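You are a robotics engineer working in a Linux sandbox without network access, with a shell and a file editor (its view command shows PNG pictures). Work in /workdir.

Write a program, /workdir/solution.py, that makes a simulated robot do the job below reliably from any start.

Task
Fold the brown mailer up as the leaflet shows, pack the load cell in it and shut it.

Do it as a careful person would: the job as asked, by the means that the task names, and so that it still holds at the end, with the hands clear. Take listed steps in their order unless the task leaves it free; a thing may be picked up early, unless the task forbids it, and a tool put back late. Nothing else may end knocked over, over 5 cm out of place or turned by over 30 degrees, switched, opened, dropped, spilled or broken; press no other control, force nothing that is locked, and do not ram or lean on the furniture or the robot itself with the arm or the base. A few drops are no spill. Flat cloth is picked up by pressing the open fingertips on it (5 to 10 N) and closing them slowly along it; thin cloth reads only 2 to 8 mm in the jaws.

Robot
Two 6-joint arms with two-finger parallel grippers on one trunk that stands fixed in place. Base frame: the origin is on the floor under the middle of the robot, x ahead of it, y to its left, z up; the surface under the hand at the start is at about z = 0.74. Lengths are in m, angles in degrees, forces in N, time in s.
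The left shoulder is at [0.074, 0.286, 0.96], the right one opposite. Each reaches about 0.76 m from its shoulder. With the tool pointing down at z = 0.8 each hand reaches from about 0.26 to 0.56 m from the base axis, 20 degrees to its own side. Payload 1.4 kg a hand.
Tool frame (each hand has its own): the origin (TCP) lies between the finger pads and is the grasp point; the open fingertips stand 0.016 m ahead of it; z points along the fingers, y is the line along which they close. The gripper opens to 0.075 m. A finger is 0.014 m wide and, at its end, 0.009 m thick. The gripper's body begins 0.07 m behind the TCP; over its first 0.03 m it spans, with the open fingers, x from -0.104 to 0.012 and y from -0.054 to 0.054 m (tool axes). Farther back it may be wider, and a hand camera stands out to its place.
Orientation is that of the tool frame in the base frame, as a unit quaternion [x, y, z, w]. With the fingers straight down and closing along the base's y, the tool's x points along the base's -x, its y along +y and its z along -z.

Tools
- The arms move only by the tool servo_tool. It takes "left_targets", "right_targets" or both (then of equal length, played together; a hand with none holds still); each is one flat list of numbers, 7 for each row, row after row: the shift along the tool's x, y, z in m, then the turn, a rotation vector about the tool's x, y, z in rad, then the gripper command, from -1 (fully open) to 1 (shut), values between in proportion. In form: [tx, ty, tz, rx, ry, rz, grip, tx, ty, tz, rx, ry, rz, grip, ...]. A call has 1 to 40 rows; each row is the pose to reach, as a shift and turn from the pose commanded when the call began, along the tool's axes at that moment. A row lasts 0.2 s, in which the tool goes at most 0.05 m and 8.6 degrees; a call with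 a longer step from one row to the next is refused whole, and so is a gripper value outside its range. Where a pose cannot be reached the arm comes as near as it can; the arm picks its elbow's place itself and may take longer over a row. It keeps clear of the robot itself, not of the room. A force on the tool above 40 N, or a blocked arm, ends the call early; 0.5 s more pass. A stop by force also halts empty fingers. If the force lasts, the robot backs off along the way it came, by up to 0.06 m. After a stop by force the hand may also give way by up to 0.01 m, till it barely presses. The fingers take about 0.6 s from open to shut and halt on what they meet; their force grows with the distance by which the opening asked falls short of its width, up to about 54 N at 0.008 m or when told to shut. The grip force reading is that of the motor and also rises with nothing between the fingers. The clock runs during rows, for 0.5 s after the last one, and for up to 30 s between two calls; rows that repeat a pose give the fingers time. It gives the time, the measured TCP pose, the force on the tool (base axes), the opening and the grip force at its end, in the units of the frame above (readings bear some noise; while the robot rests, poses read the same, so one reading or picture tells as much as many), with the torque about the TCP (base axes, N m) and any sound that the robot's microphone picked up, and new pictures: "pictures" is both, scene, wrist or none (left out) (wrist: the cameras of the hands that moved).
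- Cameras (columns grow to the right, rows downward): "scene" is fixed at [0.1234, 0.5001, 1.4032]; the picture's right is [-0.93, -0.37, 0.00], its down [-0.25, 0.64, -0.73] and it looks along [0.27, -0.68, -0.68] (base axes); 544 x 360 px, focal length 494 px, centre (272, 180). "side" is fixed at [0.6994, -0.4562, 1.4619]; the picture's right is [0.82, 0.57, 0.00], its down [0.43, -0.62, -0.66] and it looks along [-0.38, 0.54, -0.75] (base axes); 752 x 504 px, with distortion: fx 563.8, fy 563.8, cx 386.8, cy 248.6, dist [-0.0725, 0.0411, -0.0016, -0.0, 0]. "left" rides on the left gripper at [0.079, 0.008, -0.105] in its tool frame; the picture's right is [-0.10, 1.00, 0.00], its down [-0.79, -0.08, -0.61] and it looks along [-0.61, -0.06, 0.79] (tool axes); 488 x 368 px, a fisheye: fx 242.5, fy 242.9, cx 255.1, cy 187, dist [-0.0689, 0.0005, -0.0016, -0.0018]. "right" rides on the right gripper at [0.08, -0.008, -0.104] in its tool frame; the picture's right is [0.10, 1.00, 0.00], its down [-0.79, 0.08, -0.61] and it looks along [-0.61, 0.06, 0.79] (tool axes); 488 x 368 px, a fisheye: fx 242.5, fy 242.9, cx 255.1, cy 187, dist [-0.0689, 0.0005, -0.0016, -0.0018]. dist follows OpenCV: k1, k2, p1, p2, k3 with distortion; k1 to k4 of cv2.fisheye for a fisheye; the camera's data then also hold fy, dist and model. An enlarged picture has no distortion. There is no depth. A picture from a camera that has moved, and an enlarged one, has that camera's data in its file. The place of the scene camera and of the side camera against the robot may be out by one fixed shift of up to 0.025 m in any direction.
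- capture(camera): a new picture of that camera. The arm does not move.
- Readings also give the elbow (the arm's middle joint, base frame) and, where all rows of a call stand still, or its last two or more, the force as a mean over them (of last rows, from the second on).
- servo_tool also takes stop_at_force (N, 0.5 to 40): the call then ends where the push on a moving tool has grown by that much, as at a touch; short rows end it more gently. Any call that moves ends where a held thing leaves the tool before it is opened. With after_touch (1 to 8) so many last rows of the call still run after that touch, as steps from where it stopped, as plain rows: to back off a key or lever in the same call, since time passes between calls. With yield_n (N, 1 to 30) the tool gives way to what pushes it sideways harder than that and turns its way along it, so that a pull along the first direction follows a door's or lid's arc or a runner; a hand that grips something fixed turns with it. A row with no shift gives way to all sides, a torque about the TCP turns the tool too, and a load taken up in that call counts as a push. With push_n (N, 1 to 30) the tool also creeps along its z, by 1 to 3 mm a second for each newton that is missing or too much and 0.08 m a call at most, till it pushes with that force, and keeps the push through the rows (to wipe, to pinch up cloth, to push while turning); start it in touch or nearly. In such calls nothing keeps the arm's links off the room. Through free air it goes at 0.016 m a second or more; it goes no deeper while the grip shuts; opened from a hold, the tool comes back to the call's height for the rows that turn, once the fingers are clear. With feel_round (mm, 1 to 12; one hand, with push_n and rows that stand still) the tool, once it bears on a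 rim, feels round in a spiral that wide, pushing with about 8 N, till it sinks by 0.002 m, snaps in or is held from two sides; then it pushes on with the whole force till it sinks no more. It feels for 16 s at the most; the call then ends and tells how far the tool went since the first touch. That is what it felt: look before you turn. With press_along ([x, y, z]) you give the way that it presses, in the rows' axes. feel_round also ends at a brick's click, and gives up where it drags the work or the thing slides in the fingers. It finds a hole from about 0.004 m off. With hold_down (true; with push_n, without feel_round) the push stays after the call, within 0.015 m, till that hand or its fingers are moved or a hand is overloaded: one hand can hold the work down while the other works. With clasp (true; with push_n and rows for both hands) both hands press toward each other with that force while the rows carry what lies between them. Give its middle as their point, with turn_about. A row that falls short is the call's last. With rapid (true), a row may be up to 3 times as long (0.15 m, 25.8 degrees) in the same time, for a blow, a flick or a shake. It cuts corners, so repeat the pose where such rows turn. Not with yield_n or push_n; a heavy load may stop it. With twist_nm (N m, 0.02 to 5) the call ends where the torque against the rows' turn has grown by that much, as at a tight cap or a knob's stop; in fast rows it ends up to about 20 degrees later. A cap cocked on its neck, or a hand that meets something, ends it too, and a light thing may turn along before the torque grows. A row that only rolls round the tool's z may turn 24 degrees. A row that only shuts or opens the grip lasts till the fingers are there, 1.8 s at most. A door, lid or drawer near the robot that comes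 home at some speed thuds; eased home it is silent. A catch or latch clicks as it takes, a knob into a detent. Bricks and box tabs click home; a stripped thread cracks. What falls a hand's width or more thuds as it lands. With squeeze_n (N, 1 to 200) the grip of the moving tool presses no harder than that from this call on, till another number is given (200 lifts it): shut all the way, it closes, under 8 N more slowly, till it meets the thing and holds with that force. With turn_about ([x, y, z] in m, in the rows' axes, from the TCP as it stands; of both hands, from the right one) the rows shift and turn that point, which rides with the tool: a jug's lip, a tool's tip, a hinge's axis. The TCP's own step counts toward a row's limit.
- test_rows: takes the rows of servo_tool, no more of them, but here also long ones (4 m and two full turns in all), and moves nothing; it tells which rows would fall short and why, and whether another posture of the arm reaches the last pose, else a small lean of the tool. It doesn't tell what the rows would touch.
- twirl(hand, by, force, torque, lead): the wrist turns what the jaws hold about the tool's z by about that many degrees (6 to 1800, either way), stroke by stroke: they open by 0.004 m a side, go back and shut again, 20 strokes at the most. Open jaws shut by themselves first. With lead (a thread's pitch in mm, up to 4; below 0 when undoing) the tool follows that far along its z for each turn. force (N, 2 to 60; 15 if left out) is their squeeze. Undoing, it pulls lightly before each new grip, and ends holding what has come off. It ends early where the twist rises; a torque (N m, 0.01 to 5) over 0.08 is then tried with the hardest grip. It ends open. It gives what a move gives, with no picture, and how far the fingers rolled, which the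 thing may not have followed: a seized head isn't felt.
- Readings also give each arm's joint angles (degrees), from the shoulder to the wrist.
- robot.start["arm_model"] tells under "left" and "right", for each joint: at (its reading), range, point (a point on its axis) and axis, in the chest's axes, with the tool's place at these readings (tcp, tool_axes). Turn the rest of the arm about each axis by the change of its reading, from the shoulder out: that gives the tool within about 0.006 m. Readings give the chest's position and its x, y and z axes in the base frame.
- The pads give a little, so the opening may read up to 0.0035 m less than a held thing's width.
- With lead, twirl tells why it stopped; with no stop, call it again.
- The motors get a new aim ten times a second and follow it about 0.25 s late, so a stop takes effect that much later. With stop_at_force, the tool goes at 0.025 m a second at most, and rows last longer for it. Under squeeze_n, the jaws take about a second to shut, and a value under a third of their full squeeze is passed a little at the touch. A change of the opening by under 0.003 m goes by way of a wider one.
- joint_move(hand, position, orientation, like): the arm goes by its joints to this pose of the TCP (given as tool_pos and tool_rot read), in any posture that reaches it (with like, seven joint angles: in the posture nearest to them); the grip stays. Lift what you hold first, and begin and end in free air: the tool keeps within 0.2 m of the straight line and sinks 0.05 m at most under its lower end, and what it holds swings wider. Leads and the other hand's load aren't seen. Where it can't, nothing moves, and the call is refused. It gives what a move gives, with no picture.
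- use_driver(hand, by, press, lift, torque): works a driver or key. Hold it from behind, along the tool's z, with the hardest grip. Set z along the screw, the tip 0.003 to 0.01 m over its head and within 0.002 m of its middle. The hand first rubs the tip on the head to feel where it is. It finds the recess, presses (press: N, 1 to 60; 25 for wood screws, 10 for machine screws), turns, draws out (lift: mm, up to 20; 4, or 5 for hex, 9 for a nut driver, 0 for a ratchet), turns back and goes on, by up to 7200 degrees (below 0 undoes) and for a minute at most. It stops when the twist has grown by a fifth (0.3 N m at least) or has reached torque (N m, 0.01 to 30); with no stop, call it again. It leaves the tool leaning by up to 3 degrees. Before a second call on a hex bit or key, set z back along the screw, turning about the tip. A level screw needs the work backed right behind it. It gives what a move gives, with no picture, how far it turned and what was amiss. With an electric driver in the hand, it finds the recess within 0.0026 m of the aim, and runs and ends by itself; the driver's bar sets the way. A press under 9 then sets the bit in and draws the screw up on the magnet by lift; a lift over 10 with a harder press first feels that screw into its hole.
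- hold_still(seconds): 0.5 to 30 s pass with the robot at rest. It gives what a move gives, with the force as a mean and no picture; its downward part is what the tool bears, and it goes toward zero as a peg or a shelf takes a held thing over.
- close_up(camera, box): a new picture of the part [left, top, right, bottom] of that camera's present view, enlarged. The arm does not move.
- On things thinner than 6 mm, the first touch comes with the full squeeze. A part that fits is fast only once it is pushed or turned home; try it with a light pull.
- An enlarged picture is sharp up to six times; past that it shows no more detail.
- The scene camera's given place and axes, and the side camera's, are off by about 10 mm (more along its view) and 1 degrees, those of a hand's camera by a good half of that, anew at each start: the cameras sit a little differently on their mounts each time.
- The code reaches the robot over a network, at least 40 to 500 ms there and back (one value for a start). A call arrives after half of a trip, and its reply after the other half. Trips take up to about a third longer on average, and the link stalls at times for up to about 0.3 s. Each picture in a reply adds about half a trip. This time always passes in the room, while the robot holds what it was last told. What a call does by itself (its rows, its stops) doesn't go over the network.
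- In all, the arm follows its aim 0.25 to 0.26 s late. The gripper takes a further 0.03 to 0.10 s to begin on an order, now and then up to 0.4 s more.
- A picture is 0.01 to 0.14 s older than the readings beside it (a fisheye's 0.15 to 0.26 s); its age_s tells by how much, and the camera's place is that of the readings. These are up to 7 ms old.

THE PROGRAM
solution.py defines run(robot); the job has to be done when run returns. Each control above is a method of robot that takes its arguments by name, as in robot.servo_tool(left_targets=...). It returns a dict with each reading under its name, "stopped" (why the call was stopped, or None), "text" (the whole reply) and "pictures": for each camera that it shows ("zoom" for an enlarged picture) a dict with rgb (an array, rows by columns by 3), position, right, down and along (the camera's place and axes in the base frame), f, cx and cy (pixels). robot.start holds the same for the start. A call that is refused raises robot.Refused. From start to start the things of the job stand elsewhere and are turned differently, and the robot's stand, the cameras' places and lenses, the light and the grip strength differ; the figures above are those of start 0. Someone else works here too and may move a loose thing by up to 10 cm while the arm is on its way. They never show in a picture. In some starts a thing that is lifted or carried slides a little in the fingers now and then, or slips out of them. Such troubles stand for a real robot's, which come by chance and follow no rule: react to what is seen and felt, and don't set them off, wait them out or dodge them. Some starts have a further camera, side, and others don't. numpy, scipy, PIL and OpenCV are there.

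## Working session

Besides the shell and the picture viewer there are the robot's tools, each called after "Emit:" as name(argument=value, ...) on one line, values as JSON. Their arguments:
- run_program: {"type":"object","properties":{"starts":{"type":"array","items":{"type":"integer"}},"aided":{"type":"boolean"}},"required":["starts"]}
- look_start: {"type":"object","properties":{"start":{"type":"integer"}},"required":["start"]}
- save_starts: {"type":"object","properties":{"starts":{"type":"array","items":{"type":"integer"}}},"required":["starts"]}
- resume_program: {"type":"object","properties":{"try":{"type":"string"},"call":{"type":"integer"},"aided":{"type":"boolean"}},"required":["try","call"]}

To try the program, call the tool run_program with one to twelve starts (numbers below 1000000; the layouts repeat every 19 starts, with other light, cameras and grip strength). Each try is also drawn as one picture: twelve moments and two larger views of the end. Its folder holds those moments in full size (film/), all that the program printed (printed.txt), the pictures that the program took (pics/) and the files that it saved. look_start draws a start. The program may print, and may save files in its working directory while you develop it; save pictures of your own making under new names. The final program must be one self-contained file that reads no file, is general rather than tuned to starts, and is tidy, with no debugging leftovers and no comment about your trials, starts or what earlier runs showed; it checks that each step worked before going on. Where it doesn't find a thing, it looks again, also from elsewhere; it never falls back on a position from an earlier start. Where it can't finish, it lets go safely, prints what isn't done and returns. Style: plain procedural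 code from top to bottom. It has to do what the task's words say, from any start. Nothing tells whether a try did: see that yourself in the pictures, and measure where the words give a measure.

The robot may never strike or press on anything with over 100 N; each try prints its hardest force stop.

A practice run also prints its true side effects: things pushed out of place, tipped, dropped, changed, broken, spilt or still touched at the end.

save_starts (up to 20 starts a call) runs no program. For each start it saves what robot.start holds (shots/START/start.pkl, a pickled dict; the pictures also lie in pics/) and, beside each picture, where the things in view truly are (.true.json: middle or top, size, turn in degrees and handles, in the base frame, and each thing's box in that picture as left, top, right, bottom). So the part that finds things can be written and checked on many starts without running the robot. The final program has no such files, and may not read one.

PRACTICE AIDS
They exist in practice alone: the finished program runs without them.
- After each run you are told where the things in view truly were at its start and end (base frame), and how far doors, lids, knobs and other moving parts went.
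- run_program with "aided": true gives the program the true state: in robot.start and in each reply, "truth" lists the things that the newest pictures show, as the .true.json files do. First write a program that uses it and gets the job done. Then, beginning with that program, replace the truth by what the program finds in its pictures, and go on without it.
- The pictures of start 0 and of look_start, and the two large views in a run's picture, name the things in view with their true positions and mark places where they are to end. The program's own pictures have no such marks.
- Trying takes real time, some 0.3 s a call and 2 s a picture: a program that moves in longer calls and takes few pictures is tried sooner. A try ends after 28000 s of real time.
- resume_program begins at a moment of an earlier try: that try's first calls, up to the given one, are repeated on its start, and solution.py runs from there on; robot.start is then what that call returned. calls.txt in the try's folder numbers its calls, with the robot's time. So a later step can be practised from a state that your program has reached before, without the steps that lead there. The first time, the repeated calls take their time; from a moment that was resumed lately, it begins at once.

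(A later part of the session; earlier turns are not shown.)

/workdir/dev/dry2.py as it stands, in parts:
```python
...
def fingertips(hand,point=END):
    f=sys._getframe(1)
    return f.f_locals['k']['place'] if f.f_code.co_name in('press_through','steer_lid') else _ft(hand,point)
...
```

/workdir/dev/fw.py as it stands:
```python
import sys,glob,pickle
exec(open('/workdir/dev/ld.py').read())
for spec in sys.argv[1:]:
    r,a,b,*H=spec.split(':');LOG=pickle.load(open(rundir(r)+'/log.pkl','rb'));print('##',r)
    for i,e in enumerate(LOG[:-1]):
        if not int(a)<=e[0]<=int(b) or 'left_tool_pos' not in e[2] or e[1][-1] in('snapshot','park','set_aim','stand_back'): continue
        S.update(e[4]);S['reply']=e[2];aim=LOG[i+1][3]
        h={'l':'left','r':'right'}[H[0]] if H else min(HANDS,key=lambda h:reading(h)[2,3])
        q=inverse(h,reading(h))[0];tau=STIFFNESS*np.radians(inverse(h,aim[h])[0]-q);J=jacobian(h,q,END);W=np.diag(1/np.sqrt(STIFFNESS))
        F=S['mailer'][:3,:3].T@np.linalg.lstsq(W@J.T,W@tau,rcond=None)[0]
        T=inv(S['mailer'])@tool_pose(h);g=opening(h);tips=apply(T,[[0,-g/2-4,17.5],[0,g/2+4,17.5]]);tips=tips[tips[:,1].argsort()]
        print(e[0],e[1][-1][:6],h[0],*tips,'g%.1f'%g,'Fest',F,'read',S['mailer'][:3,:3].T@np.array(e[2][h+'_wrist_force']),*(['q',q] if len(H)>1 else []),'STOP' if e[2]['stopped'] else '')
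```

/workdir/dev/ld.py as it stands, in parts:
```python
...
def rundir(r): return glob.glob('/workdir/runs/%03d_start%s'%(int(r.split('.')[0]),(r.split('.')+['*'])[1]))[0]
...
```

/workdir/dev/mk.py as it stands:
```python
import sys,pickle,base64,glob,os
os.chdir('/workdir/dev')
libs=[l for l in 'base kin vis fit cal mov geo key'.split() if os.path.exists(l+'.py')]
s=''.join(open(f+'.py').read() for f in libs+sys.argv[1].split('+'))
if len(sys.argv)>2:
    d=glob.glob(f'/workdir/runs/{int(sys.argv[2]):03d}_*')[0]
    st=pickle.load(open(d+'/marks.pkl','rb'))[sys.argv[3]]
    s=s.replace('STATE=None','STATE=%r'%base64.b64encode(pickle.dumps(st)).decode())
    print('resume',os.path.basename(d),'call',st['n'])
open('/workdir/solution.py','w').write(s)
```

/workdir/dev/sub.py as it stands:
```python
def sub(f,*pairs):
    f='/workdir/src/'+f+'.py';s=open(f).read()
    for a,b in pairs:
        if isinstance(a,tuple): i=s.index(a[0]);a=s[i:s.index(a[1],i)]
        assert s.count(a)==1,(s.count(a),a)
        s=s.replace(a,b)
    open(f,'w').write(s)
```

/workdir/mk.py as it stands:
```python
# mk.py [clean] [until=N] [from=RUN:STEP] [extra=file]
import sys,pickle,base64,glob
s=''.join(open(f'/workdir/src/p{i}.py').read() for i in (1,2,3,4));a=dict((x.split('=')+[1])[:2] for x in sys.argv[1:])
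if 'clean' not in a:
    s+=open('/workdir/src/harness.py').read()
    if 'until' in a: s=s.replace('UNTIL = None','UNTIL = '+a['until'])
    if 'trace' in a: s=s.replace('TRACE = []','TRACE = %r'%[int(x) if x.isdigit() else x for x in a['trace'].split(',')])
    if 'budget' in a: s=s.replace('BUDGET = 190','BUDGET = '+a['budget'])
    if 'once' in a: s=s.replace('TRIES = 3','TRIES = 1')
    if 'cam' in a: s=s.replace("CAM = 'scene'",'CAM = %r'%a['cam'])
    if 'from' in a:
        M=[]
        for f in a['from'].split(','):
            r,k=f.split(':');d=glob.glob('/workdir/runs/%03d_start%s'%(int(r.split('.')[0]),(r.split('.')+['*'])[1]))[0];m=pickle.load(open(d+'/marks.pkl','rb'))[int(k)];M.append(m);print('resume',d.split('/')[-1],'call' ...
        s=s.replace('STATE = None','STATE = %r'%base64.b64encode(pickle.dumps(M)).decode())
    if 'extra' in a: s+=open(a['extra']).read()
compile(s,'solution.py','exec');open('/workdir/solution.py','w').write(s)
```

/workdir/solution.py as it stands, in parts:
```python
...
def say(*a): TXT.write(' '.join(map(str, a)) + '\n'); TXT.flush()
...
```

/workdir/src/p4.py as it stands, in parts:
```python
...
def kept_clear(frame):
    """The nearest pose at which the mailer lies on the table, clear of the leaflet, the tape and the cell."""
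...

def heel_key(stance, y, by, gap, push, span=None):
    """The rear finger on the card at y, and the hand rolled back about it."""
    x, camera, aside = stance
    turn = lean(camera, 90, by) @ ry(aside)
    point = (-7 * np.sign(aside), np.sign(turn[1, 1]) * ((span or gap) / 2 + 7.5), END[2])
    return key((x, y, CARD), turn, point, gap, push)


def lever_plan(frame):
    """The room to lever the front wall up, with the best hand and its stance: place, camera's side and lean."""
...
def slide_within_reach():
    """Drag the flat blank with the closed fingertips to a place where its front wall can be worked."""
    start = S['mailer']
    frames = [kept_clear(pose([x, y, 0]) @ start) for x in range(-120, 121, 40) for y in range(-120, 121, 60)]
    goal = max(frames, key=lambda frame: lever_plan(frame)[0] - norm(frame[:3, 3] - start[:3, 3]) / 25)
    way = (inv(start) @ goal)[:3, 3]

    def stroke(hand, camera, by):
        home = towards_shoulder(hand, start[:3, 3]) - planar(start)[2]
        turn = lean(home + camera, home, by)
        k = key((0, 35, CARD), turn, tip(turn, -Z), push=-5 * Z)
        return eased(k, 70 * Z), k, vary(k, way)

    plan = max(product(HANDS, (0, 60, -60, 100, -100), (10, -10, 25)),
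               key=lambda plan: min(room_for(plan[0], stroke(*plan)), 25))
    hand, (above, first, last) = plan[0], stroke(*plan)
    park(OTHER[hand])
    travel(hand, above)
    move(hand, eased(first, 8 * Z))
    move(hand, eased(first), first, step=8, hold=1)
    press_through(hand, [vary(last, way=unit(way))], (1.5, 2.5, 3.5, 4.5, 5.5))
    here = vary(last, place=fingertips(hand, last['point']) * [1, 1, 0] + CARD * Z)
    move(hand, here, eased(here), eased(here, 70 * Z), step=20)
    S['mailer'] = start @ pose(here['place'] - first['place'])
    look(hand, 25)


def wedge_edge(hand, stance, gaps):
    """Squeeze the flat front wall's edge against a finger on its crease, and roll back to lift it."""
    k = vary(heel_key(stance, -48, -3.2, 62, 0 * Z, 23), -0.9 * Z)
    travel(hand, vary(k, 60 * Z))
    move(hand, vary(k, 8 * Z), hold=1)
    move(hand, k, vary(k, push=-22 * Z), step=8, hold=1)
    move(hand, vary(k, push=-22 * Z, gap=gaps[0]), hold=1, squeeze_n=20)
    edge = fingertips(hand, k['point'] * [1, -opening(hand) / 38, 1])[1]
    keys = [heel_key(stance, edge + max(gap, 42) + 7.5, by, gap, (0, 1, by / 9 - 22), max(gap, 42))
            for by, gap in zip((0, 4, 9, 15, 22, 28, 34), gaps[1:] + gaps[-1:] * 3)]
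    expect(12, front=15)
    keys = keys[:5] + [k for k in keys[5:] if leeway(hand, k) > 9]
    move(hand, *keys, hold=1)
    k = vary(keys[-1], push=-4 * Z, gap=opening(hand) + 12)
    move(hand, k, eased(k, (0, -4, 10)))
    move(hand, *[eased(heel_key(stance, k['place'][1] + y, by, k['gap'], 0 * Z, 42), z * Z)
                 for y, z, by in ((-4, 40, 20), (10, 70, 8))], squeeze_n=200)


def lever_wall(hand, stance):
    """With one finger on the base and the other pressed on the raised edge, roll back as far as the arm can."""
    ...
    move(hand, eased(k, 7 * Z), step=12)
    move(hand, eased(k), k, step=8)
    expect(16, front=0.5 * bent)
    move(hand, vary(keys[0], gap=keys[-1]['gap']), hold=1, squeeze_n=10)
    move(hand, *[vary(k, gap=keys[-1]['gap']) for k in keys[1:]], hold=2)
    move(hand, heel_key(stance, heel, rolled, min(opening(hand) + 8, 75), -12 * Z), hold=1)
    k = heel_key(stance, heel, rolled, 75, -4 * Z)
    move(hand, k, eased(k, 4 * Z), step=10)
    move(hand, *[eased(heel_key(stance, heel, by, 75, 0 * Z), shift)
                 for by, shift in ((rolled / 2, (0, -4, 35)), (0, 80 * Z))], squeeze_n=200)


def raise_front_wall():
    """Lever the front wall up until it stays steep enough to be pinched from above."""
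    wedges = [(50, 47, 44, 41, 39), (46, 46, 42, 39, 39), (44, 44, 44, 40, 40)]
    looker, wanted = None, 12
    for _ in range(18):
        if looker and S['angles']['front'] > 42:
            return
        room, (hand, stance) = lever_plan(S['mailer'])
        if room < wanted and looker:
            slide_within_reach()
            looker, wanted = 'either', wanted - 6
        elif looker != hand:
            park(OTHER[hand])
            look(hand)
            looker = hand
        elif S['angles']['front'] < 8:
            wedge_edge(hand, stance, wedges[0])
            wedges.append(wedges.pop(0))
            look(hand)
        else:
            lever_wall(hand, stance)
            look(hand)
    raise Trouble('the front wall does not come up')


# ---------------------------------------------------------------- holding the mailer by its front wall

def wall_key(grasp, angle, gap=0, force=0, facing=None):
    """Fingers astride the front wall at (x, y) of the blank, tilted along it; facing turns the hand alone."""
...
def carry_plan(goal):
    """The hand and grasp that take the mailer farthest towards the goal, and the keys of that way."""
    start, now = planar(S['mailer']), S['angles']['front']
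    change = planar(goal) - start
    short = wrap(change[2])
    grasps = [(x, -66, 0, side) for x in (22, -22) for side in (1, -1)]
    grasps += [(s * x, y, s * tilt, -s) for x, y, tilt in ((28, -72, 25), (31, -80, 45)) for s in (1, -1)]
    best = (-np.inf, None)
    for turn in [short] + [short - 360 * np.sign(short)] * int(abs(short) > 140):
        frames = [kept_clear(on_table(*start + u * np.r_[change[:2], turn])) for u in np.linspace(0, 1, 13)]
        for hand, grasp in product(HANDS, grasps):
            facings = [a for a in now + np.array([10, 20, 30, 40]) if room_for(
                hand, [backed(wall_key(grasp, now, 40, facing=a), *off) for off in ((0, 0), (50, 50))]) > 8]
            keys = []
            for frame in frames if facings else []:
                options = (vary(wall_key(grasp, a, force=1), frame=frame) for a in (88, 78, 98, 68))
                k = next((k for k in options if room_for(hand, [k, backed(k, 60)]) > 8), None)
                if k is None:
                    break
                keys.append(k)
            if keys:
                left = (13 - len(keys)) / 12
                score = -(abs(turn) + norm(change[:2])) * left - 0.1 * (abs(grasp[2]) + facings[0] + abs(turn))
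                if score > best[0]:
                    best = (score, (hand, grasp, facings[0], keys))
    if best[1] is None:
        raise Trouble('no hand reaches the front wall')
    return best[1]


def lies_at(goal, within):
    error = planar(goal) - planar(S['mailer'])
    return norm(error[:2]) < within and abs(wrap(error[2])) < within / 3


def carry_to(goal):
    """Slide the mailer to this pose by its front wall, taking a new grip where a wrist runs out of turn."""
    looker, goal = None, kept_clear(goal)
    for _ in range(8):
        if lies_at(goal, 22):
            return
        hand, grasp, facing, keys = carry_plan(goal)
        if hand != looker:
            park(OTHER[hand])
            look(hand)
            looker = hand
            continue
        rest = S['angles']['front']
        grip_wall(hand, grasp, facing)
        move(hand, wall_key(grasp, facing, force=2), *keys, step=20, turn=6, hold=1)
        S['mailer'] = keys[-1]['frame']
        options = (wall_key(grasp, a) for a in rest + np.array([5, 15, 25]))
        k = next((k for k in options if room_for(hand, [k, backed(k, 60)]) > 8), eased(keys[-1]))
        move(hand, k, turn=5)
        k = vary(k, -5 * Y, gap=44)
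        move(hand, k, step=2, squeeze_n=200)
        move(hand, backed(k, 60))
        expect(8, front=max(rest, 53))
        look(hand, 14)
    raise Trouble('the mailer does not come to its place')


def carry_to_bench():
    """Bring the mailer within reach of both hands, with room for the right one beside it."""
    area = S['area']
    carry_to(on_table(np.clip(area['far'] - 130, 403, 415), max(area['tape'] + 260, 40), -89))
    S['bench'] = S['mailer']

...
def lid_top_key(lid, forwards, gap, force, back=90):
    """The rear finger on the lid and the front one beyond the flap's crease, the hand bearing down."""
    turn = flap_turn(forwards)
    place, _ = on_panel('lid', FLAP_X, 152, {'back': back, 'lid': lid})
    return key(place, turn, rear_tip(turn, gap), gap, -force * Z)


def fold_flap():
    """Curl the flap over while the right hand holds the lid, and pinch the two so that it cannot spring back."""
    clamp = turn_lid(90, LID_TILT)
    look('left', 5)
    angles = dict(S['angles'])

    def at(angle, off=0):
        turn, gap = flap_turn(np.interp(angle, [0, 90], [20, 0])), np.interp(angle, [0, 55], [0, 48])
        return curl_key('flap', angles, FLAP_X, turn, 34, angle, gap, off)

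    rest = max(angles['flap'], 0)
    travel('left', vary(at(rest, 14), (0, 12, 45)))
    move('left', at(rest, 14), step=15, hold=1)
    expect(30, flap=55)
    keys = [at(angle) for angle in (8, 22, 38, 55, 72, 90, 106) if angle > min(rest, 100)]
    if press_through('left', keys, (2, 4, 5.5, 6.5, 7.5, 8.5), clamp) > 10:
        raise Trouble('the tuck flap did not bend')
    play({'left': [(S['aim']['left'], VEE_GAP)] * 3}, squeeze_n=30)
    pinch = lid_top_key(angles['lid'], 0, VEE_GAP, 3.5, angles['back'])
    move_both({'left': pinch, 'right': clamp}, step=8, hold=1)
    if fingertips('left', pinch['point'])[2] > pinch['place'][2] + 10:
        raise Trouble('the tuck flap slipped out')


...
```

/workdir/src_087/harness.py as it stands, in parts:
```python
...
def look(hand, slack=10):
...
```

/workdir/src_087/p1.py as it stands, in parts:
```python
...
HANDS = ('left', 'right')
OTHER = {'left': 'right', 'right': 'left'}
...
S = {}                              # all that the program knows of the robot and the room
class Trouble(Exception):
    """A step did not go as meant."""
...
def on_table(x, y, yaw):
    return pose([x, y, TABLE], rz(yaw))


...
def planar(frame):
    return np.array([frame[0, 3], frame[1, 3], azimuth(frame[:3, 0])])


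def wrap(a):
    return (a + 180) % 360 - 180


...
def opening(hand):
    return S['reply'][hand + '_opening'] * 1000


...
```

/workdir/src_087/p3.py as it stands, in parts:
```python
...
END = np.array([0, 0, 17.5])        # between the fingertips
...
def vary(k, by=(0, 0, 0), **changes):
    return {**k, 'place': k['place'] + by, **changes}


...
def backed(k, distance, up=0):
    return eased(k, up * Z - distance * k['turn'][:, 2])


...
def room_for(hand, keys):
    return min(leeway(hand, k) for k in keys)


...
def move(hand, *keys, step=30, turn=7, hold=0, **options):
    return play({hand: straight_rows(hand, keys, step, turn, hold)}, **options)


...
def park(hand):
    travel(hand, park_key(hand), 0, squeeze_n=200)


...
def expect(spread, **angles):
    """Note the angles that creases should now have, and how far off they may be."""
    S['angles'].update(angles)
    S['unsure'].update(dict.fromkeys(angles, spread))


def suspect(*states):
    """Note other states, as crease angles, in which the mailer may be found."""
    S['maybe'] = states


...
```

```bash
cd /workdir; sed -i "s/travel('left', vary(at(rest, 14), (0, 12, 45)))/travel('left', vary(at(rest, 14), (0, 5, 65)))/" src/p4.py; cat > /tmp/c2.py <<'E'
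exec(open('/workdir/dev/ld.py').read())
M=pickle.load(open(rundir('87.14')+'/marks.pkl','rb'));S.update(M[4][0])
print(planar(S['mailer']),S['angles']['front'],S['area'],S['offsets'],S['cell'])
goal=kept_clear(on_table(415, np.clip(S['area']['tape'] + 140, 0, 60), 5));print(planar(goal))
grasps = [(x, -66, 0, side) for x in (22, -22) for side in (1, -1)]
grasps += [(s * x, y, s * tilt, -s) for x, y, tilt in ((28, -72, 25), (31, -80, 45)) for s in (1, -1)]
for now in (45,54):
  for hand,g in product(HANDS,grasps):
    print(now,hand,g,[round(room_for(hand,[backed(wall_key(g,now,40,facing=a),*off) for off in ((0,0),(50,50))])) for a in now+np.array([10,20,30,40,50])],[round(room_for(hand,[k,backed(k,60)])) for k in (vary(wall_key(g,a,force=1),frame=kept_clear(S['mailer'])) for a in (68,78,88,98))])
print(planar(kept_clear(S['mailer'])))
print(lever_plan(S['mailer']))
E
python3 /tmp/c2.py
```

```text
[318. 208. -71.] 44.952928791087515 {'tape': np.float64(-36.0), 'near': np.float64(148.0), 'left': np.float64(428.0), 'far': np.float64(536.0)} {'left': array([-2., -0.,  0.,  2., -1., -1.]), 'right': array([ 1., -0.,  0., -0.,  2., -1.])} [480. -34.]
[343.  77.   5.]
45 left (22, -66, 0, 1) [-24, -20, -21, -3, 13] [-23, -18, 0, 18]
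45 left (22, -66, 0, -1) [-160, -121, -89, -62, -41] [-121, -83, -52, -32]
45 left (-22, -66, 0, 1) [-24, -23, -24, -16, -1] [-24, -18, -14, 4]
45 left (-22, -66, 0, -1) [-149, -97, -60, -32, -12] [-96, -52, -21, -16]
45 left (28, -72, 25, -1) [-168, -187, -152, -119, -90] [-182, -143, -109, -78]
45 left (-28, -72, -25, 1) [-25, -24, -22, -22, -19] [-25, -23, -25, -13]
45 left (31, -80, 45, -1) [-127, -161, -186, -153, -122] [-171, -176, -141, -109]
45 left (-31, -80, -45, 1) [-320, -47, -23, -23, -20] [-38, -21, -19, -18]
45 right (22, -66, 0, 1) [-75, -70, -64, -55, -46] [-74, -65, -54, -44]
45 right (22, -66, 0, -1) [-24, -23, -14, -71, -234] [-22, -23, -93, -279]
45 right (-22, -66, 0, 1) [-85, -81, -74, -66, -82] [-84, -75, -65, -124]
45 right (-22, -66, 0, -1) [-25, -23, -91, -240, -403] [-23, -98, -263, -450]
45 right (28, -72, 25, -1) [-23, -24, -24, -12, -1] [-21, -13, -7, 13]
45 right (-28, -72, -25, 1) [-157, -196, -314, -452, -604] [-216, -349, -508, -688]
45 right (31, -80, 45, -1) [-26, -24, -16, -5, 14] [-13, -10, 10, 34]
45 right (-31, -80, -45, 1) [-637, -707, -798, -906, -1027] [-761, -871, -1006, -1160]
54 left (22, -66, 0, 1) [-19, -20, -2, 14, 29] [-23, -18, 0, 18]
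54 left (22, -66, 0, -1) [-122, -89, -62, -41, -25] [-121, -83, -52, -32]
54 left (-22, -66, 0, 1) [-22, -22, -15, 0, 15] [-24, -18, -14, 4]
54 left (-22, -66, 0, -1) [-98, -60, -32, -13, -15] [-96, -52, -21, -16]
54 left (28, -72, 25, -1) [-184, -153, -121, -92, -66] [-182, -143, -109, -78]
54 left (-28, -72, -25, 1) [-23, -24, -20, -21, -6] [-25, -23, -25, -13]
54 left (31, -80, 45, -1) [-160, -187, -155, -124, -95] [-171, -176, -141, -109]
54 left (-31, -80, -45, 1) [-45, -22, -21, -19, -16] [-38, -21, -19, -18]
54 right (22, -66, 0, 1) [-70, -64, -55, -46, -116] [-74, -65, -54, -44]
54 right (22, -66, 0, -1) [-22, -16, -66, -229, -404] [-22, -23, -93, -279]
54 right (-22, -66, 0, 1) [-80, -74, -66, -77, -251] [-84, -75, -65, -124]
54 right (-22, -66, 0, -1) [-22, -86, -235, -398, -573] [-23, -98, -263, -450]
54 right (28, -72, 25, -1) [-23, -23, -10, 0, 21] [-21, -13, -7, 13]
54 right (-28, -72, -25, 1) [-195, -313, -450, -602, -766] [-216, -349, -508, -688]
54 right (31, -80, 45, -1) [-24, -14, -3, 17, 36] [-13, -10, 10, 34]
54 right (-31, -80, -45, 1) [-712, -802, -910, -1032, -1162] [-761, -871, -1006, -1160]
[301. 208. -71.]
(np.float64(3.393383622957921), ('left', (45, 180, 28)))
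```

```bash
cd /workdir; grep -E '^(==|>>|FAILED|CRASH|  [0-9]+ look|  !)' runs/087_start17/out.txt | cut -c1-200 | head -40; grep -h -E "stopped .*(force|N )" runs/08[5-7]_start*/out.txt | cut -c1-160
```

```text
== 0 find the blank call 0 t 0.0 
== 1 calibrate the arms call 10 t 11.1 
== 2 set the load cell aside call 39 t 80.2 {'tape': -36, 'near': 244, 'left': 424, 'far': 668}
== 3 raise the front wall call 43 t 96.5 
  46 look l [487 189 132] [-4.3  2.2 -0.1]  q 0.99
  55 look l [489 190 132] [-4.   2.4  0. ] front=13/9 q 0.98
  66 look l [475 179 133] [-4.4  2.1  0.4] front=39/29 q 0.93
  ! 72 ['lever_wall'] stopped stopped in row 4 (left hand): the force on the tool passed its limit at 40 N (the readings are from after the 
>> 74 Trying to raise the front wall: stopped in row 4 (left hand): the force on the tool passed its limit at 40 N (the readings are from after the stop); the commanded pose is now the measured one.
  82 look l [465 171 134] [-4.5  1.3  0.1] front=40/31 q 0.96
  93 look l [464 168 134] [-4.5  1.1  0.4] front=61/61 q 1.00
== 4 raise the back wall call 93 t 194.6 
  96 look l [463 168 134] [-5.2  1.2  0.3] front=61/61 q 1.00
  106 look l [436  83  25] [-3.6  0.8  0.9] front=63/62 q 0.98
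  116 look l [417  69   7] [-3.4 -0.7  0.5] front=57/62 q 0.91
  119 look r [414  71   7] [-6.3  1.3  0.5] front=63/62 q 0.98
  142 look r [413  44   6] [-3.5  3.9  0.5] front=48/48 back=79/78 lid=-0/-0 q 0.93
== 5 turn the mailer to face the robot call 142 t 326.8 
  145 look l [415  43   6] [-2.5  3.4  0. ] front=45/48 back=79/78 q 0.92
  148 look r [413  43   6] [-4.4  3.1  0.3] front=48/48 back=79/78 q 0.93
  151 look l [415  43   6] [-2.2  3.1 -0. ] front=45/48 back=79/78 q 0.92
  154 look r [412  43   6] [-4.9  3.4  0.4] front=48/48 back=81/78 q 0.93
  157 look l [414  44   6] [-2.6  3.7  0.1] front=46/48 back=79/78 q 0.94
  160 look r [413  43   6] [-4.5  3.   0.4] front=48/48 back=80/78 q 0.93
  163 look l [414  43   6] [-2.9  3.  -0.2] front=46/48 back=78/78 q 0.94
  166 look r [413  43   6] [-4.2  2.7  0.1] front=48/48 back=81/78 q 0.94
>> 166 Trying to turn the mailer to face the robot: the mailer does not come to its place.
  174 look l [414  43   6] [-2.8  2.9 -0.1] front=46/48 back=78/78 q 0.93
  177 look r [412  43   6] [-4.7  2.8  0.2] front=48/48 back=80/78 q 0.94
  180 look l [415  43   6] [-2.4  2.9 -0.2] front=46/48 back=78/78 q 0.93
  183 look r [413  43   6] [-4.5  2.9  0.3] front=48/48 back=80/78 q 0.94
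  186 look l [414  43   6] [-2.7  2.9 -0.1] front=46/48 back=78/78 q 0.95
  189 look r [413  43   6] [-4.2  2.9  0.3] front=48/48 back=80/78 q 0.94
  192 look l [414  43   6] [-2.9  2.8 -0.2] front=46/48 back=78/78 q 0.93
  195 look r [413  43   6] [-4.3  3.   0.3] front=48/48 back=79/78 q 0.92
>> 195 Trying to turn the mailer to face the robot: the mailer does not come to its place.
  200 look l [415  43   6] [-2.3  3.  -0.1] front=46/48 back=78/78 q 0.95
  203 look r [413  43   6] [-4.5  3.1  0.4] front=48/48 back=79/78 q 0.92
  206 look l [414  43   6] [-2.9  2.6 -0.1] front=46/48 back=79/78 q 0.93
  209 look r [413  43   6] [-4.4  2.8  0.3] front=48/48 back=81/78 q 0.93
  ! 72 ['lever_wall'] stopped stopped in row 2 (left hand): the force on the tool passed its limit at 40 N (the readings are from after the 
>> 74 Trying to raise the front wall: stopped in row 2 (left hand): the force on the tool passed its limit at 40 N (the readings are from after the stop); the c
  ! 72 ['lever_wall'] stopped stopped in row 4 (left hand): the force on the tool passed its limit at 40 N (the readings are from after the 
>> 74 Trying to raise the front wall: stopped in row 4 (left hand): the force on the tool passed its limit at 40 N (the readings are from after the stop); the c
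```

```bash
cd /workdir; python3 dev/fw.py 87.17:56:94:l:q; python3 - <<'E'
exec(open('/workdir/dev/ld.py').read())
LK=pickle.load(open(rundir('87.17')+'/looks.pkl','rb'))
for l in LK[1:5]:
    S.update(l[3]);print(l[0],planar(S['mailer']),lever_plan(S['mailer']))
E
grep -n "^7[0-4]\b" runs/087_start17/calls.txt | cut -c1-300
```

```text
## 87.17
56 lever_ l [   8. -104.   83.] [  8. -21.  82.] g74.6 Fest [-0. -0. -1.] read [ 4.  2. -0.] q [  8.  47.  70.  50.  81. -41.] 
57 lever_ l [   6. -105.   54.] [  7. -22.  53.] g74.6 Fest [-0. -0. -1.] read [-2.  0.  1.] q [  8.  49.  73.  45.  81. -41.] 
58 lever_ l [   6. -105.   16.] [  7. -22.  15.] g74.6 Fest [-0. -0. -1.] read [-2. -1.  1.] q [  8.  53.  75.  39.  81. -41.] 
59 lever_ l [   9. -104.    2.] [  9. -21.   1.] g74.6 Fest [ -1.  -2. -14.] read [-0.  0. 14.] q [  8.  54.  76.  37.  81. -41.] 
60 lever_ l [  7. -96.   1.] [  7. -19.   1.] g68.3 Fest [ -0.  -0. -13.] read [-1. -3. 14.] q [  8.  54.  77.  37.  80. -41.] 
61 lever_ l [  8. -64.  37.] [  7. -21.   3.] g46.1 Fest [  1.   3. -11.] read [-3. -5.  8.] q [ 23.  41. 112.  -8. 115. -40.] 
62 lever_ l [  9. -69.  41.] [  8. -22.   3.] g53.0 Fest [ 1.  2. -8.] read [ 1. -0. 10.] q [ 23.  41. 112.  -8. 116. -40.] 
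63 lever_ l [  9. -85.  62.] [  9. -22.   8.] g75.0 Fest [0. 1. 1.] read [-1.  0. -2.] q [ 22.  40. 111.  -7. 117. -41.] 
64 lever_ l [   7. -103.   87.] [  7. -20.  86.] g75.0 Fest [ 0. -0. -1.] read [ 8.  8. -0.] q [  8.  47.  69.  51.  81. -41.] 
67 lever_ l [ 12. -94.  79.] [ 12. -11.  79.] g75.0 Fest [ 0. -0. -0.] read [12.  7. -1.] q [ 14.  55.  56.  67.  90. -35.] 
68 lever_ l [ 13. -95.  51.] [ 13. -12.  51.] g75.0 Fest [ 0. -0. -1.] read [-0.  0.  1.] q [ 13.  57.  60.  62.  90. -35.] 
69 lever_ l [ 12. -95.  15.] [ 12. -12.  15.] g75.0 Fest [ 0. -0. -2.] read [-6. -3.  0.] q [ 13.  60.  62.  56.  90. -35.] 
70 lever_ l [ 13. -96.   0.] [ 14. -13.   0.] g75.0 Fest [ -0.  -2. -14.] read [ 2.  2. 15.] q [ 13.  62.  63.  54.  90. -35.] 
71 lever_ l [ 12. -83.   0.] [ 12. -12.   1.] g63.2 Fest [ -0.  -0. -14.] read [-2. -2. 11.] q [ 14.  61.  64.  53.  89. -35.] 
72 lever_ l [ 13. -71.   9.] [ 13. -14.   5.] g48.8 Fest [ -1.  -2. -17.] read [-0. -1.  0.] q [ 16.  57.  70.  49.  93. -33.] STOP
83 lever_ l [ 15. -94.  79.] [ 16. -11.  80.] g75.0 Fest [-0. -0. -1.] read [ 3.  2. -0.] q [ 14.  53.  61.  65.  90. -34.] 
84 lever_ l [ 14. -94.  51.] [ 14. -11.  51.] g75.0 Fest [ 0. -0. -1.] read [ 1. -0.  1.] q [ 14.  55.  63.  60.  90. -33.] 
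85 lever_ l [ 14. -95.  13.] [ 14. -12.  13.] g75.0 Fest [ 0. -0. -1.] read [6. 4. 1.] q [ 14.  58.  66.  54.  90. -33.] 
86 lever_ l [ 15. -96.   1.] [ 15. -13.   1.] g75.0 Fest [ -0.  -2. -14.] read [-3. -1. 14.] q [ 14.  60.  67.  52.  90. -33.] 
87 lever_ l [ 13. -75.  -0.] [ 13. -13.   1.] g54.1 Fest [  0.  -1. -14.] read [-5. -5. 13.] q [ 15.  59.  68.  52.  89. -32.] 
88 lever_ l [ 12. -39.  17.] [ 12. -12.   2.] g22.3 Fest [  0.   1. -13.] read [ 1. -2. 14.] q [ 28.  48.  93.  26. 117. -22.] 
89 lever_ l [ 12. -46.  22.] [ 12. -12.   2.] g30.7 Fest [  0.  -0. -10.] read [-0.  0. 12.] q [ 28.  48.  93.  26. 118. -22.] 
90 lever_ l [ 17. -83.  50.] [ 18. -12.   7.] g74.9 Fest [-0.  0.  0.] read [ 3.  2. -1.] q [ 26.  47.  91.  29. 119. -25.] 
91 lever_ l [ 13. -95.  85.] [ 13. -12.  84.] g74.9 Fest [ 0. -0. -1.] read [-9. -5.  0.] q [ 15.  53.  60.  66.  90. -33.] 
54 [487. 189. 132.] (29.0, ('left', (15, 0, 0)))
65 [489. 190. 132.] (28.0, ('left', (15, 0, -15)))
81 [475. 179. 133.] (29.0, ('left', (15, 0, 0)))
92 [465. 171. 134.] (29.0, ('left', (15, 0, 0)))
70:70 151.4 s servo_tool
71:71 152.8 s servo_tool
72:72 154.4 s servo_tool
73:73 155.5 s joint_move
74:74 156.6 s joint_move
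```

```bash
cd /workdir; cat > /tmp/e2.py <<'E'
exec(open('dev/sub.py').read())
sub('p4',
(("def raise_front_wall():","# ---------------------------------------------------------------- holding the mailer"),'''def lies_at(goal, within):
    error = planar(goal) - planar(S['mailer'])
    return norm(error[:2]) < within and abs(wrap(error[2])) < within / 3


def found_unmoved(hand):
    """Look with this hand, the other one out of the way; whether the mailer lies where it was thought to."""
    before = S['mailer']
    park(OTHER[hand])
    look(hand)
    return lies_at(before, 12)


def raise_front_wall(least=42):
    """Lever the front wall up until it stays steep enough to be pinched from above."""
    wedges = [(50, 47, 44, 41, 39), (46, 46, 42, 39, 39), (44, 44, 44, 40, 40)]
    looker, wanted = None, 12
    for _ in range(16):
        if looker and S['angles']['front'] > least:
            return
        room, (hand, stance) = lever_plan(S['mailer'])
        fresh, looker = looker == hand, hand
        if not fresh and not found_unmoved(hand):
            continue
        if room < wanted:
            looker, wanted = slide_within_reach(), wanted - 6
        elif S['angles']['front'] < 8:
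            wedge_edge(hand, stance, wedges[0])
            wedges.append(wedges.pop(0))
            look(hand)
        elif S['angles']['front'] <= least:
            lever_wall(hand, stance)
            look(hand)
    raise Trouble('the front wall does not come up')


'''),
('''"""Drag the flat blank with the closed fingertips to a place where its front wall can be worked."""''','''"""Drag the flat blank with the closed fingertips to where its front wall can be worked; gives the hand."""'''),
("    look(hand, 25)\n","    look(hand, 25)\n    return hand\n"),
('''    if best[1] is None:
        raise Trouble('no hand reaches the front wall')
    return best[1]


def lies_at(goal, within):
    error = planar(goal) - planar(S['mailer'])
    return norm(error[:2]) < within and abs(wrap(error[2])) < within / 3
''','''    return best[1]
'''),
('''        hand, grasp, facing, keys = carry_plan(goal)
        if hand != looker:
            park(OTHER[hand])
            look(hand)
            looker = hand
            continue
''','''        plan = carry_plan(goal)
        if plan is None:
            if S['angles']['back'] > 45 or S['angles']['front'] > 60:
                raise Trouble('no hand reaches the front wall')
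            raise_front_wall(S['angles']['front'] + 4)
            looker = None
            continue
        hand, grasp, facing, keys = plan
        fresh, looker = looker == hand, hand
        if not fresh and not found_unmoved(hand):
            continue
'''),
("    k = vary(heel_key(stance, -48, -3.2, 62, 0 * Z, 23), -0.9 * Z)","    k = vary(heel_key(stance, -48, -3.2, 62, span=23), -0.9 * Z)"),
("def heel_key(stance, y, by, gap, push, span=None):","def heel_key(stance, y, by, gap, push=(0, 0, 0), span=None):"),
("by, k['gap'], 0 * Z, 42), z * Z)","by, k['gap'], span=42), z * Z)"),
("heel_key(stance, heel, by, 75, 0 * Z), shift)","heel_key(stance, heel, by, 75), shift)"),
("    edge = fingertips(hand, k['point'] * [1, -opening(hand) / 38, 1])[1]\n","    front_tip = [k['point'][0], -np.sign(k['point'][1]) * opening(hand) / 2, END[2]]\n    edge = fingertips(hand, front_tip)[1]\n"),
)
E
python3 /tmp/e2.py
cat > dev/x_lid.py <<'E'


LAYS={0:(294,-34),1:(427,62),2:(384,-75),3:(433,135),4:(444,128),5:(508,215),6:(283,232),7:(331,88),8:(351,118),9:(247,26),10:(400,43),11:(316,95),12:(390,60),13:(402,144),14:(245,207),15:(331,99),16:(356,103),17:(491,187),18:(419,126)}
_tuck, _run, VAR = tuck_flap_in, run, {}
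def tuck_flap_in():
    if VAR.get('miss'):
        VAR['miss'] = False; say('   (forced miss)')
        expect(8, front=82, back=90); expect(14, lid=92, flap=86); suspect({'lid': 50, 'flap': 50})
        move('left', lid_top_key(30, 0, 70, 3), hold=2, squeeze_n=200)
        move('left', *[lid_top_key(l, 0, 75, 4) for l in (45, 60, 74)], step=8)
        return
    _tuck()
def run(robot):
    t = [t for t in robot.start['truth'] if t['name'] == 'brown mailer'][0]
    lay = min(LAYS, key=lambda i: norm(np.array(LAYS[i]) - np.array(t['centre'][:2]) * 1000))
    VAR['miss'] = lay in MISS
    say('layout', lay, VAR)
    _run(robot)
MISS = (1, 7, 12)
E
(python3 dev/dry2.py 14 17 & python3 dev/dry2.py 9 5; wait) 2>&1 | cut -c1-330
```

```text
9 [415.  40. -89.] 317 calls 2229 rows 78s cell slide[345. 148. -53.] wedgel(45, 180, 15) lev lev gripl0/84 gripr0/62 gripl0/94 cell
     deck=0(l:raise_front_wall/slide_within_reach:[137]) cell=6(r:raise_right_side/lift_side:[500]) card=1(r:pack_cell/carry_cell:[74])
5 [415. 210. -89.] 300 calls 2192 rows 40s wedgel(15, 180, 15) lev lev gripl0/58 gripr0/61 gripl0/93 cell
     neck=9(r:set_cell_aside/park/travel:[95]) card=0(r:pack_cell/carry_cell:[74]) l:fold_ear:445~8 l:lift_side:499~6 l:grip_wall:248~4 l:grip_lid:614~4 l:leave_lid:624~4 l:fold_wing:731~8 l:leave_wing:756~4 l:leave_wing:757~6
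14 [403. 210. -89.] 331 calls 2377 rows 130s cell slide[313. 209. -67.] slide[290. 210. -67.] slide[317. 206. -67.] wedgel(45, 180, 28) lev lev gripl0/94 gripr0/62 gripl0/84 cell
     deck=-2(l:raise_back_wall/crease_back_wall/get_under_lid:[368]) neck=-5(r:shut_lid/leave_wing:[757]) leaflet=9(r:fold_ears/fold_ear:[446]) cell=-1(r:raise_back_wall/crease_back_wall:[391]) card=1(r:pack_cell/carry_cell:[74]) l:lift_side:499~4 l:grip_wall:248~4 l:grip_lid:614~4 l:leave_lid:624~4 l:fold_wing:731~8 l:leave_win
17 [415. 210. -89.] 311 calls 2233 rows 32s wedgel(15, 0, -15) lev lev gripl0/94 gripr-25/64 gripr0/62 gripl0/94 cell
     deck=11(r:raise_back_wall/carry_to:[308]) neck=10(r:raise_back_wall/crease_back_wall/get_under_lid:[370]) card=0(r:pack_cell/carry_cell:[74]) l:fold_ear:445~8 l:lift_side:499~6 l:grip_wall:248~4 l:grip_lid:614~4 l:leave_lid:624~4 l:fold_wing:731~8 l:leave_wing:756~4 l:leave_wing:757~6
```

```bash
cd /workdir; python3 mk.py trace=turn_lid,fold_flap,tuck_flap_in,leave_wing budget=260 extra=dev/x_lid.py
```

```text
(no output)
```

Emit:
run_program(starts=[20,26,31,22,24,28,29,14,17,21,23,27], aided=true)

```text
start 20: the program ran to its end; ended at 1040 s after 479 calls; force stops 0; side effects: none; picture: runs/088_start20/film.png
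truly, at the start (base frame, m): brown mailer middle [0.427, 0.062, 0.741], turned 29.0 degrees; load cell middle [0.379, -0.207, 0.758], turned -39.0 degrees; brown mailer inside top [0.425, 0.066, 0.743], turned 29.0 degrees; brown mailer left lid wing middle [0.292, 0.143, 0.741], turned to 0.0 degrees (shut 90.0, open 0.0); brown mailer left back ear middle [0.317, 0.078, 0.741], turned to 0.0 degrees (shut 90.0, open 0.0); brown mailer lid middle [0.361, 0.181, 0.741], turned to -0.0 degrees (shut 90.0, open 0.0); brown mailer back wall middle [0.393, 0.122, 0.741], turned to -0.0 degrees (shut 90.0, open 0.0); brown mailer tuck flap middle [0.331, 0.236, 0.741], turned to -0.0 degrees (shut 90.0, open 0.0); brown mailer left inner wall middle [0.293, -0.012, 0.741], turned to -0.0 degrees (shut 90.0, open 0.0); brown mailer left front ear middle [0.381, -0.039, 0.741], turned to -0.0 degrees (shut 90.0, open 0.0); brown mailer left outer wall middle [0.341, 0.015, 0.741], turned to -0.0 degrees (shut 90.0, open 0.0); brown mailer left wall top middle [0.316, 0.002, 0.741], turned to -0.0 degrees (shut 90.0, open 0.0); brown mailer right lid wing middle [0.431, 0.219, 0.741], turned to 0.0 degrees (shut 90.0, open 0.0); brown mailer right back ear middle [0.472, 0.164, 0.741], turned to 0.0 degrees (shut 90.0, open 0.0); brown mailer front wall middle [0.459, 0.003, 0.741], turned to 0.0 degrees (shut 90.0, open 0.0); brown mailer right outer wall middle [0.512, 0.11, 0.741], turned to -0.0 degrees (shut 90.0, open 0.0)
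truly, at the end (base frame, m): brown mailer middle [0.463, 0.073, 0.741], turned -97.0 degrees; load cell middle [0.561, -0.189, 0.758], turned 7.0 degrees; brown mailer inside top [0.467, 0.072, 0.743], turned -97.0 degrees; red cable nut middle [0.485, -0.427, 0.897], turned -90.0 degrees; cable bushing middle [0.485, -0.427, 0.881], turned -90.0 degrees; blue head plate middle [0.485, -0.427, 0.869], turned -90.0 degrees; rubber middle [0.485, -0.427, 0.855], turned -90.0 degrees; neck disc middle [0.485, -0.427, 0.842], turned -90.0 degrees; rubber middle [0.485, -0.427, 0.83], turned -90.0 degrees; neck disc middle [0.485, -0.427, 0.817], turned -90.0 degrees; rubber middle [0.485, -0.427, 0.805], turned -90.0 degrees; neck disc middle [0.485, -0.427, 0.792], turned -90.0 degrees; rubber middle [0.485, -0.427, 0.78], turned -90.0 degrees; brown mailer left front ear middle [0.428, 0.153, 0.771], turned to 74.1 degrees (shut 90.0, open 0.0); brown mailer left wall top middle [0.476, 0.179, 0.78], turned to 50.9 degrees (shut 90.0, open 0.0); brown mailer left inner wall middle [0.474, 0.157, 0.791], turned to 63.7 degrees (shut 90.0, open 0.0)
truly, parts that move: brown mailer left lid wing turns from 90 (shut) to 0 (open) degrees: 0 at the start, -1.7 to 5.2 on the way, 0.7 at the end; brown mailer left back ear turns from 90 (shut) to 0 (open) degrees: 0 at the start, -2.4 to 157.3 on the way, 83.8 at the end; brown mailer lid turns from 90 (shut) to 0 (open) degrees: -0 at the start, -0.9 to 19.7 on the way, 7.2 at the end; brown mailer back wall turns from 90 (shut) to 0 (open) degrees: -0 at the start, -0.2 to 136.3 on the way, 71.6 at the end; brown mailer tuck flap turns from 90 (shut) to 0 (open) degrees: -0 at the start, -0 to 2.1 on the way, 0.6 at the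 end; brown mailer left inner wall turns from 90 (shut) to 0 (open) degrees: -0 at the start, -0 to 109.1 on the way, 63.7 at the end; brown mailer left front ear turns from 90 (shut) to 0 (open) degrees: -0 at the start, -0 to 137.1 on the way, 74.1 at the end; brown mailer left outer wall turns from 90 (shut) to 0 (open) degrees: -0 at the start, -0 to 90.6 on the way, 45.8 at the end

start 26: the program ran to its end; ended at 1217 s after 616 calls; force stops 0; side effects: none; picture: runs/088_start26/film.png
truly, at the start (base frame, m): brown mailer middle [0.331, 0.088, 0.741], turned -96.0 degrees; load cell middle [0.33, -0.127, 0.758], turned 154.0 degrees; brown mailer inside top [0.335, 0.087, 0.743], turned -96.0 degrees; red cable nut middle [0.385, -0.327, 0.897], turned -90.0 degrees; cable bushing middle [0.385, -0.327, 0.881], turned -90.0 degrees; blue head plate middle [0.385, -0.327, 0.869], turned -90.0 degrees; rubber middle [0.385, -0.327, 0.855], turned -90.0 degrees; neck disc middle [0.385, -0.327, 0.842], turned -90.0 degrees; brown mailer left inner wall middle [0.347, 0.24, 0.741], turned to -0.0 degrees (shut 90.0, open 0.0); brown mailer left wall top middle [0.344, 0.213, 0.741], turned to -0.0 degrees (shut 90.0, open 0.0); rubber middle [0.385, -0.327, 0.83], turned -90.0 degrees; brown mailer left outer wall middle [0.341, 0.185, 0.741], turned to -0.0 degrees (shut 90.0, open 0.0); scrap tray middle [0.425, -0.472, 0.752], turned -90.0 degrees; neck disc middle [0.385, -0.327, 0.817], turned -90.0 degrees; rubber middle [0.385, -0.327, 0.805], turned -90.0 degrees; brown mailer left back ear middle [0.407, 0.169, 0.741], turned to 0.0 degrees (shut 90.0, open 0.0)
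truly, at the end (base frame, m): brown mailer middle [0.437, 0.134, 0.741], turned -127.0 degrees; load cell middle [0.439, 0.141, 0.761], turned -157.0 degrees; brown mailer inside top [0.441, 0.132, 0.743], turned -127.0 degrees; red cable nut middle [0.385, -0.327, 0.897], turned -90.0 degrees; cable bushing middle [0.385, -0.327, 0.881], turned -90.0 degrees; blue head plate middle [0.385, -0.327, 0.869], turned -90.0 degrees; rubber middle [0.385, -0.327, 0.855], turned -90.0 degrees; neck disc middle [0.385, -0.327, 0.842], turned -90.0 degrees; rubber middle [0.385, -0.327, 0.83], turned -90.0 degrees; neck disc middle [0.385, -0.327, 0.817], turned -90.0 degrees; rubber middle [0.385, -0.327, 0.805], turned -90.0 degrees; neck disc middle [0.385, -0.327, 0.792], turned -90.0 degrees; rubber middle [0.385, -0.327, 0.78], turned -90.0 degrees; scrap tray middle [0.425, -0.472, 0.752], turned -90.0 degrees; brown mailer front wall middle [0.402, 0.161, 0.766], turned to 88.9 degrees (shut 90.0, open 0.0); brown mailer tuck flap middle [0.404, 0.159, 0.765], turned to 87.8 degrees (shut 90.0, open 0.0)
truly, parts that move: brown mailer left inner wall turns from 90 (shut) to 0 (open) degrees: -0 at the start, -0 to 109.2 on the way, 100 at the end; brown mailer left wall top turns from 90 (shut) to 0 (open) degrees: -0 at the start, -0 to 96.4 on the way, 79 at the end; brown mailer left outer wall turns from 90 (shut) to 0 (open) degrees: -0 at the start, -0 to 90.5 on the way, 89.5 at the end; brown mailer left back ear turns from 90 (shut) to 0 (open) degrees: 0 at the start, -1.7 to 153.6 on the way, 89.3 at the end; brown mailer left front ear turns from 90 (shut) to 0 (open) degrees: -0 at the start, -0 to 137.4 on the way, 89.3 at the end; brown mailer back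 wall turns from 90 (shut) to 0 (open) degrees: -0 at the start, -0 to 135.7 on the way, 91.5 at the end; brown mailer lid turns from 90 (shut) to 0 (open) degrees: -0 at the start, -2.2 to 93.6 on the way, 91.7 at the end; brown mailer left lid wing turns from 90 (shut) to 0 (open) degrees: 0 at the start, 0 to 172 on the way, 99.2 at the end

start 31: the program ran to its end; ended at 1076 s after 555 calls; force stops 0; side effects: none; picture: runs/088_start31/film.png
truly, at the start (base frame, m): brown mailer middle [0.39, 0.06, 0.741], turned -1.0 degrees; load cell middle [0.379, -0.176, 0.758], turned -19.0 degrees; brown mailer inside top [0.39, 0.064, 0.743], turned -1.0 degrees; brown mailer left front ear middle [0.301, -0.006, 0.741], turned to -0.0 degrees (shut 90.0, open 0.0); brown mailer front wall middle [0.389, -0.008, 0.741], turned to 0.0 degrees (shut 90.0, open 0.0); brown mailer left outer wall middle [0.292, 0.061, 0.741], turned to -0.0 degrees (shut 90.0, open 0.0); brown mailer left wall top middle [0.265, 0.062, 0.741], turned to -0.0 degrees (shut 90.0, open 0.0); brown mailer left inner wall middle [0.238, 0.062, 0.741], turned to -0.0 degrees (shut 90.0, open 0.0); brown mailer right front ear middle [0.478, -0.008, 0.741], turned to -0.0 degrees (shut 90.0, open 0.0); red cable nut middle [0.485, -0.427, 0.897], turned -90.0 degrees; cable bushing middle [0.485, -0.427, 0.881], turned -90.0 degrees; brown mailer tuck flap middle [0.394, 0.258, 0.741], turned to -0.0 degrees (shut 90.0, open 0.0); cracked rubber middle [0.515, -0.287, 0.748], turned -90.0 degrees; blue head plate middle [0.485, -0.427, 0.869], turned -90.0 degrees; rubber middle [0.485, -0.427, 0.855], turned -90.0 degrees; neck disc middle [0.485, -0.427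, 0.842], turned -90.0 degrees
truly, at the end (base frame, m): brown mailer middle [0.411, 0.065, 0.741], turned -115.0 degrees; load cell middle [0.415, 0.069, 0.761], turned 15.0 degrees; red cable nut middle [0.485, -0.427, 0.897], turned -90.0 degrees; cable bushing middle [0.485, -0.427, 0.881], turned -90.0 degrees; blue head plate middle [0.485, -0.427, 0.869], turned -90.0 degrees; rubber middle [0.485, -0.427, 0.855], turned -90.0 degrees; neck disc middle [0.485, -0.427, 0.842], turned -90.0 degrees; rubber middle [0.485, -0.427, 0.83], turned -90.0 degrees; neck disc middle [0.485, -0.427, 0.817], turned -90.0 degrees; rubber middle [0.485, -0.427, 0.805], turned -90.0 degrees; neck disc middle [0.485, -0.427, 0.792], turned -90.0 degrees; rubber middle [0.485, -0.427, 0.78], turned -90.0 degrees; brown mailer left wall top middle [0.44, 0.129, 0.791], turned to 80.0 degrees (shut 90.0, open 0.0); cracked rubber middle [0.515, -0.287, 0.748], turned -90.0 degrees; brown mailer left outer wall middle [0.441, 0.132, 0.766], turned to 89.5 degrees (shut 90.0, open 0.0); brown mailer left inner wall middle [0.438, 0.126, 0.768], turned to 99.0 degrees (shut 90.0, open 0.0)
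truly, parts that move: brown mailer left front ear turns from 90 (shut) to 0 (open) degrees: -0 at the start, -0 to 136.1 on the way, 89.3 at the end; brown mailer front wall turns from 90 (shut) to 0 (open) degrees: 0 at the start, 0 to 116.2 on the way, 89.9 at the end; brown mailer left outer wall turns from 90 (shut) to 0 (open) degrees: -0 at the start, -0 to 90.5 on the way, 89.5 at the end; brown mailer left wall top turns from 90 (shut) to 0 (open) degrees: -0 at the start, -0.2 to 97.1 on the way, 80 at the end; brown mailer left inner wall turns from 90 (shut) to 0 (open) degrees: -0 at the start, -0.1 to 110.7 on the way, 99 at the end; brown mailer right front ear turns from 90 (shut) to 0 (open) degrees: -0 at the start, -0 to 146.2 on the way, 89.3 at the end; brown mailer tuck flap turns from 90 (shut) to 0 (open) degrees: -0 at the start, -1.5 to 118.8 on the way, 86.8 at the end; brown mailer left lid wing turns from 90 (shut) to 0 (open) degrees: 0 at the start, 0 to 172 on the way, 97.6 at the end

start 22: the program ran to its end; ended at 1458 s after 637 calls; force stops 0; side effects: cell box lid is still touched; cell box flap is still touched; picture: runs/088_start22/film.png
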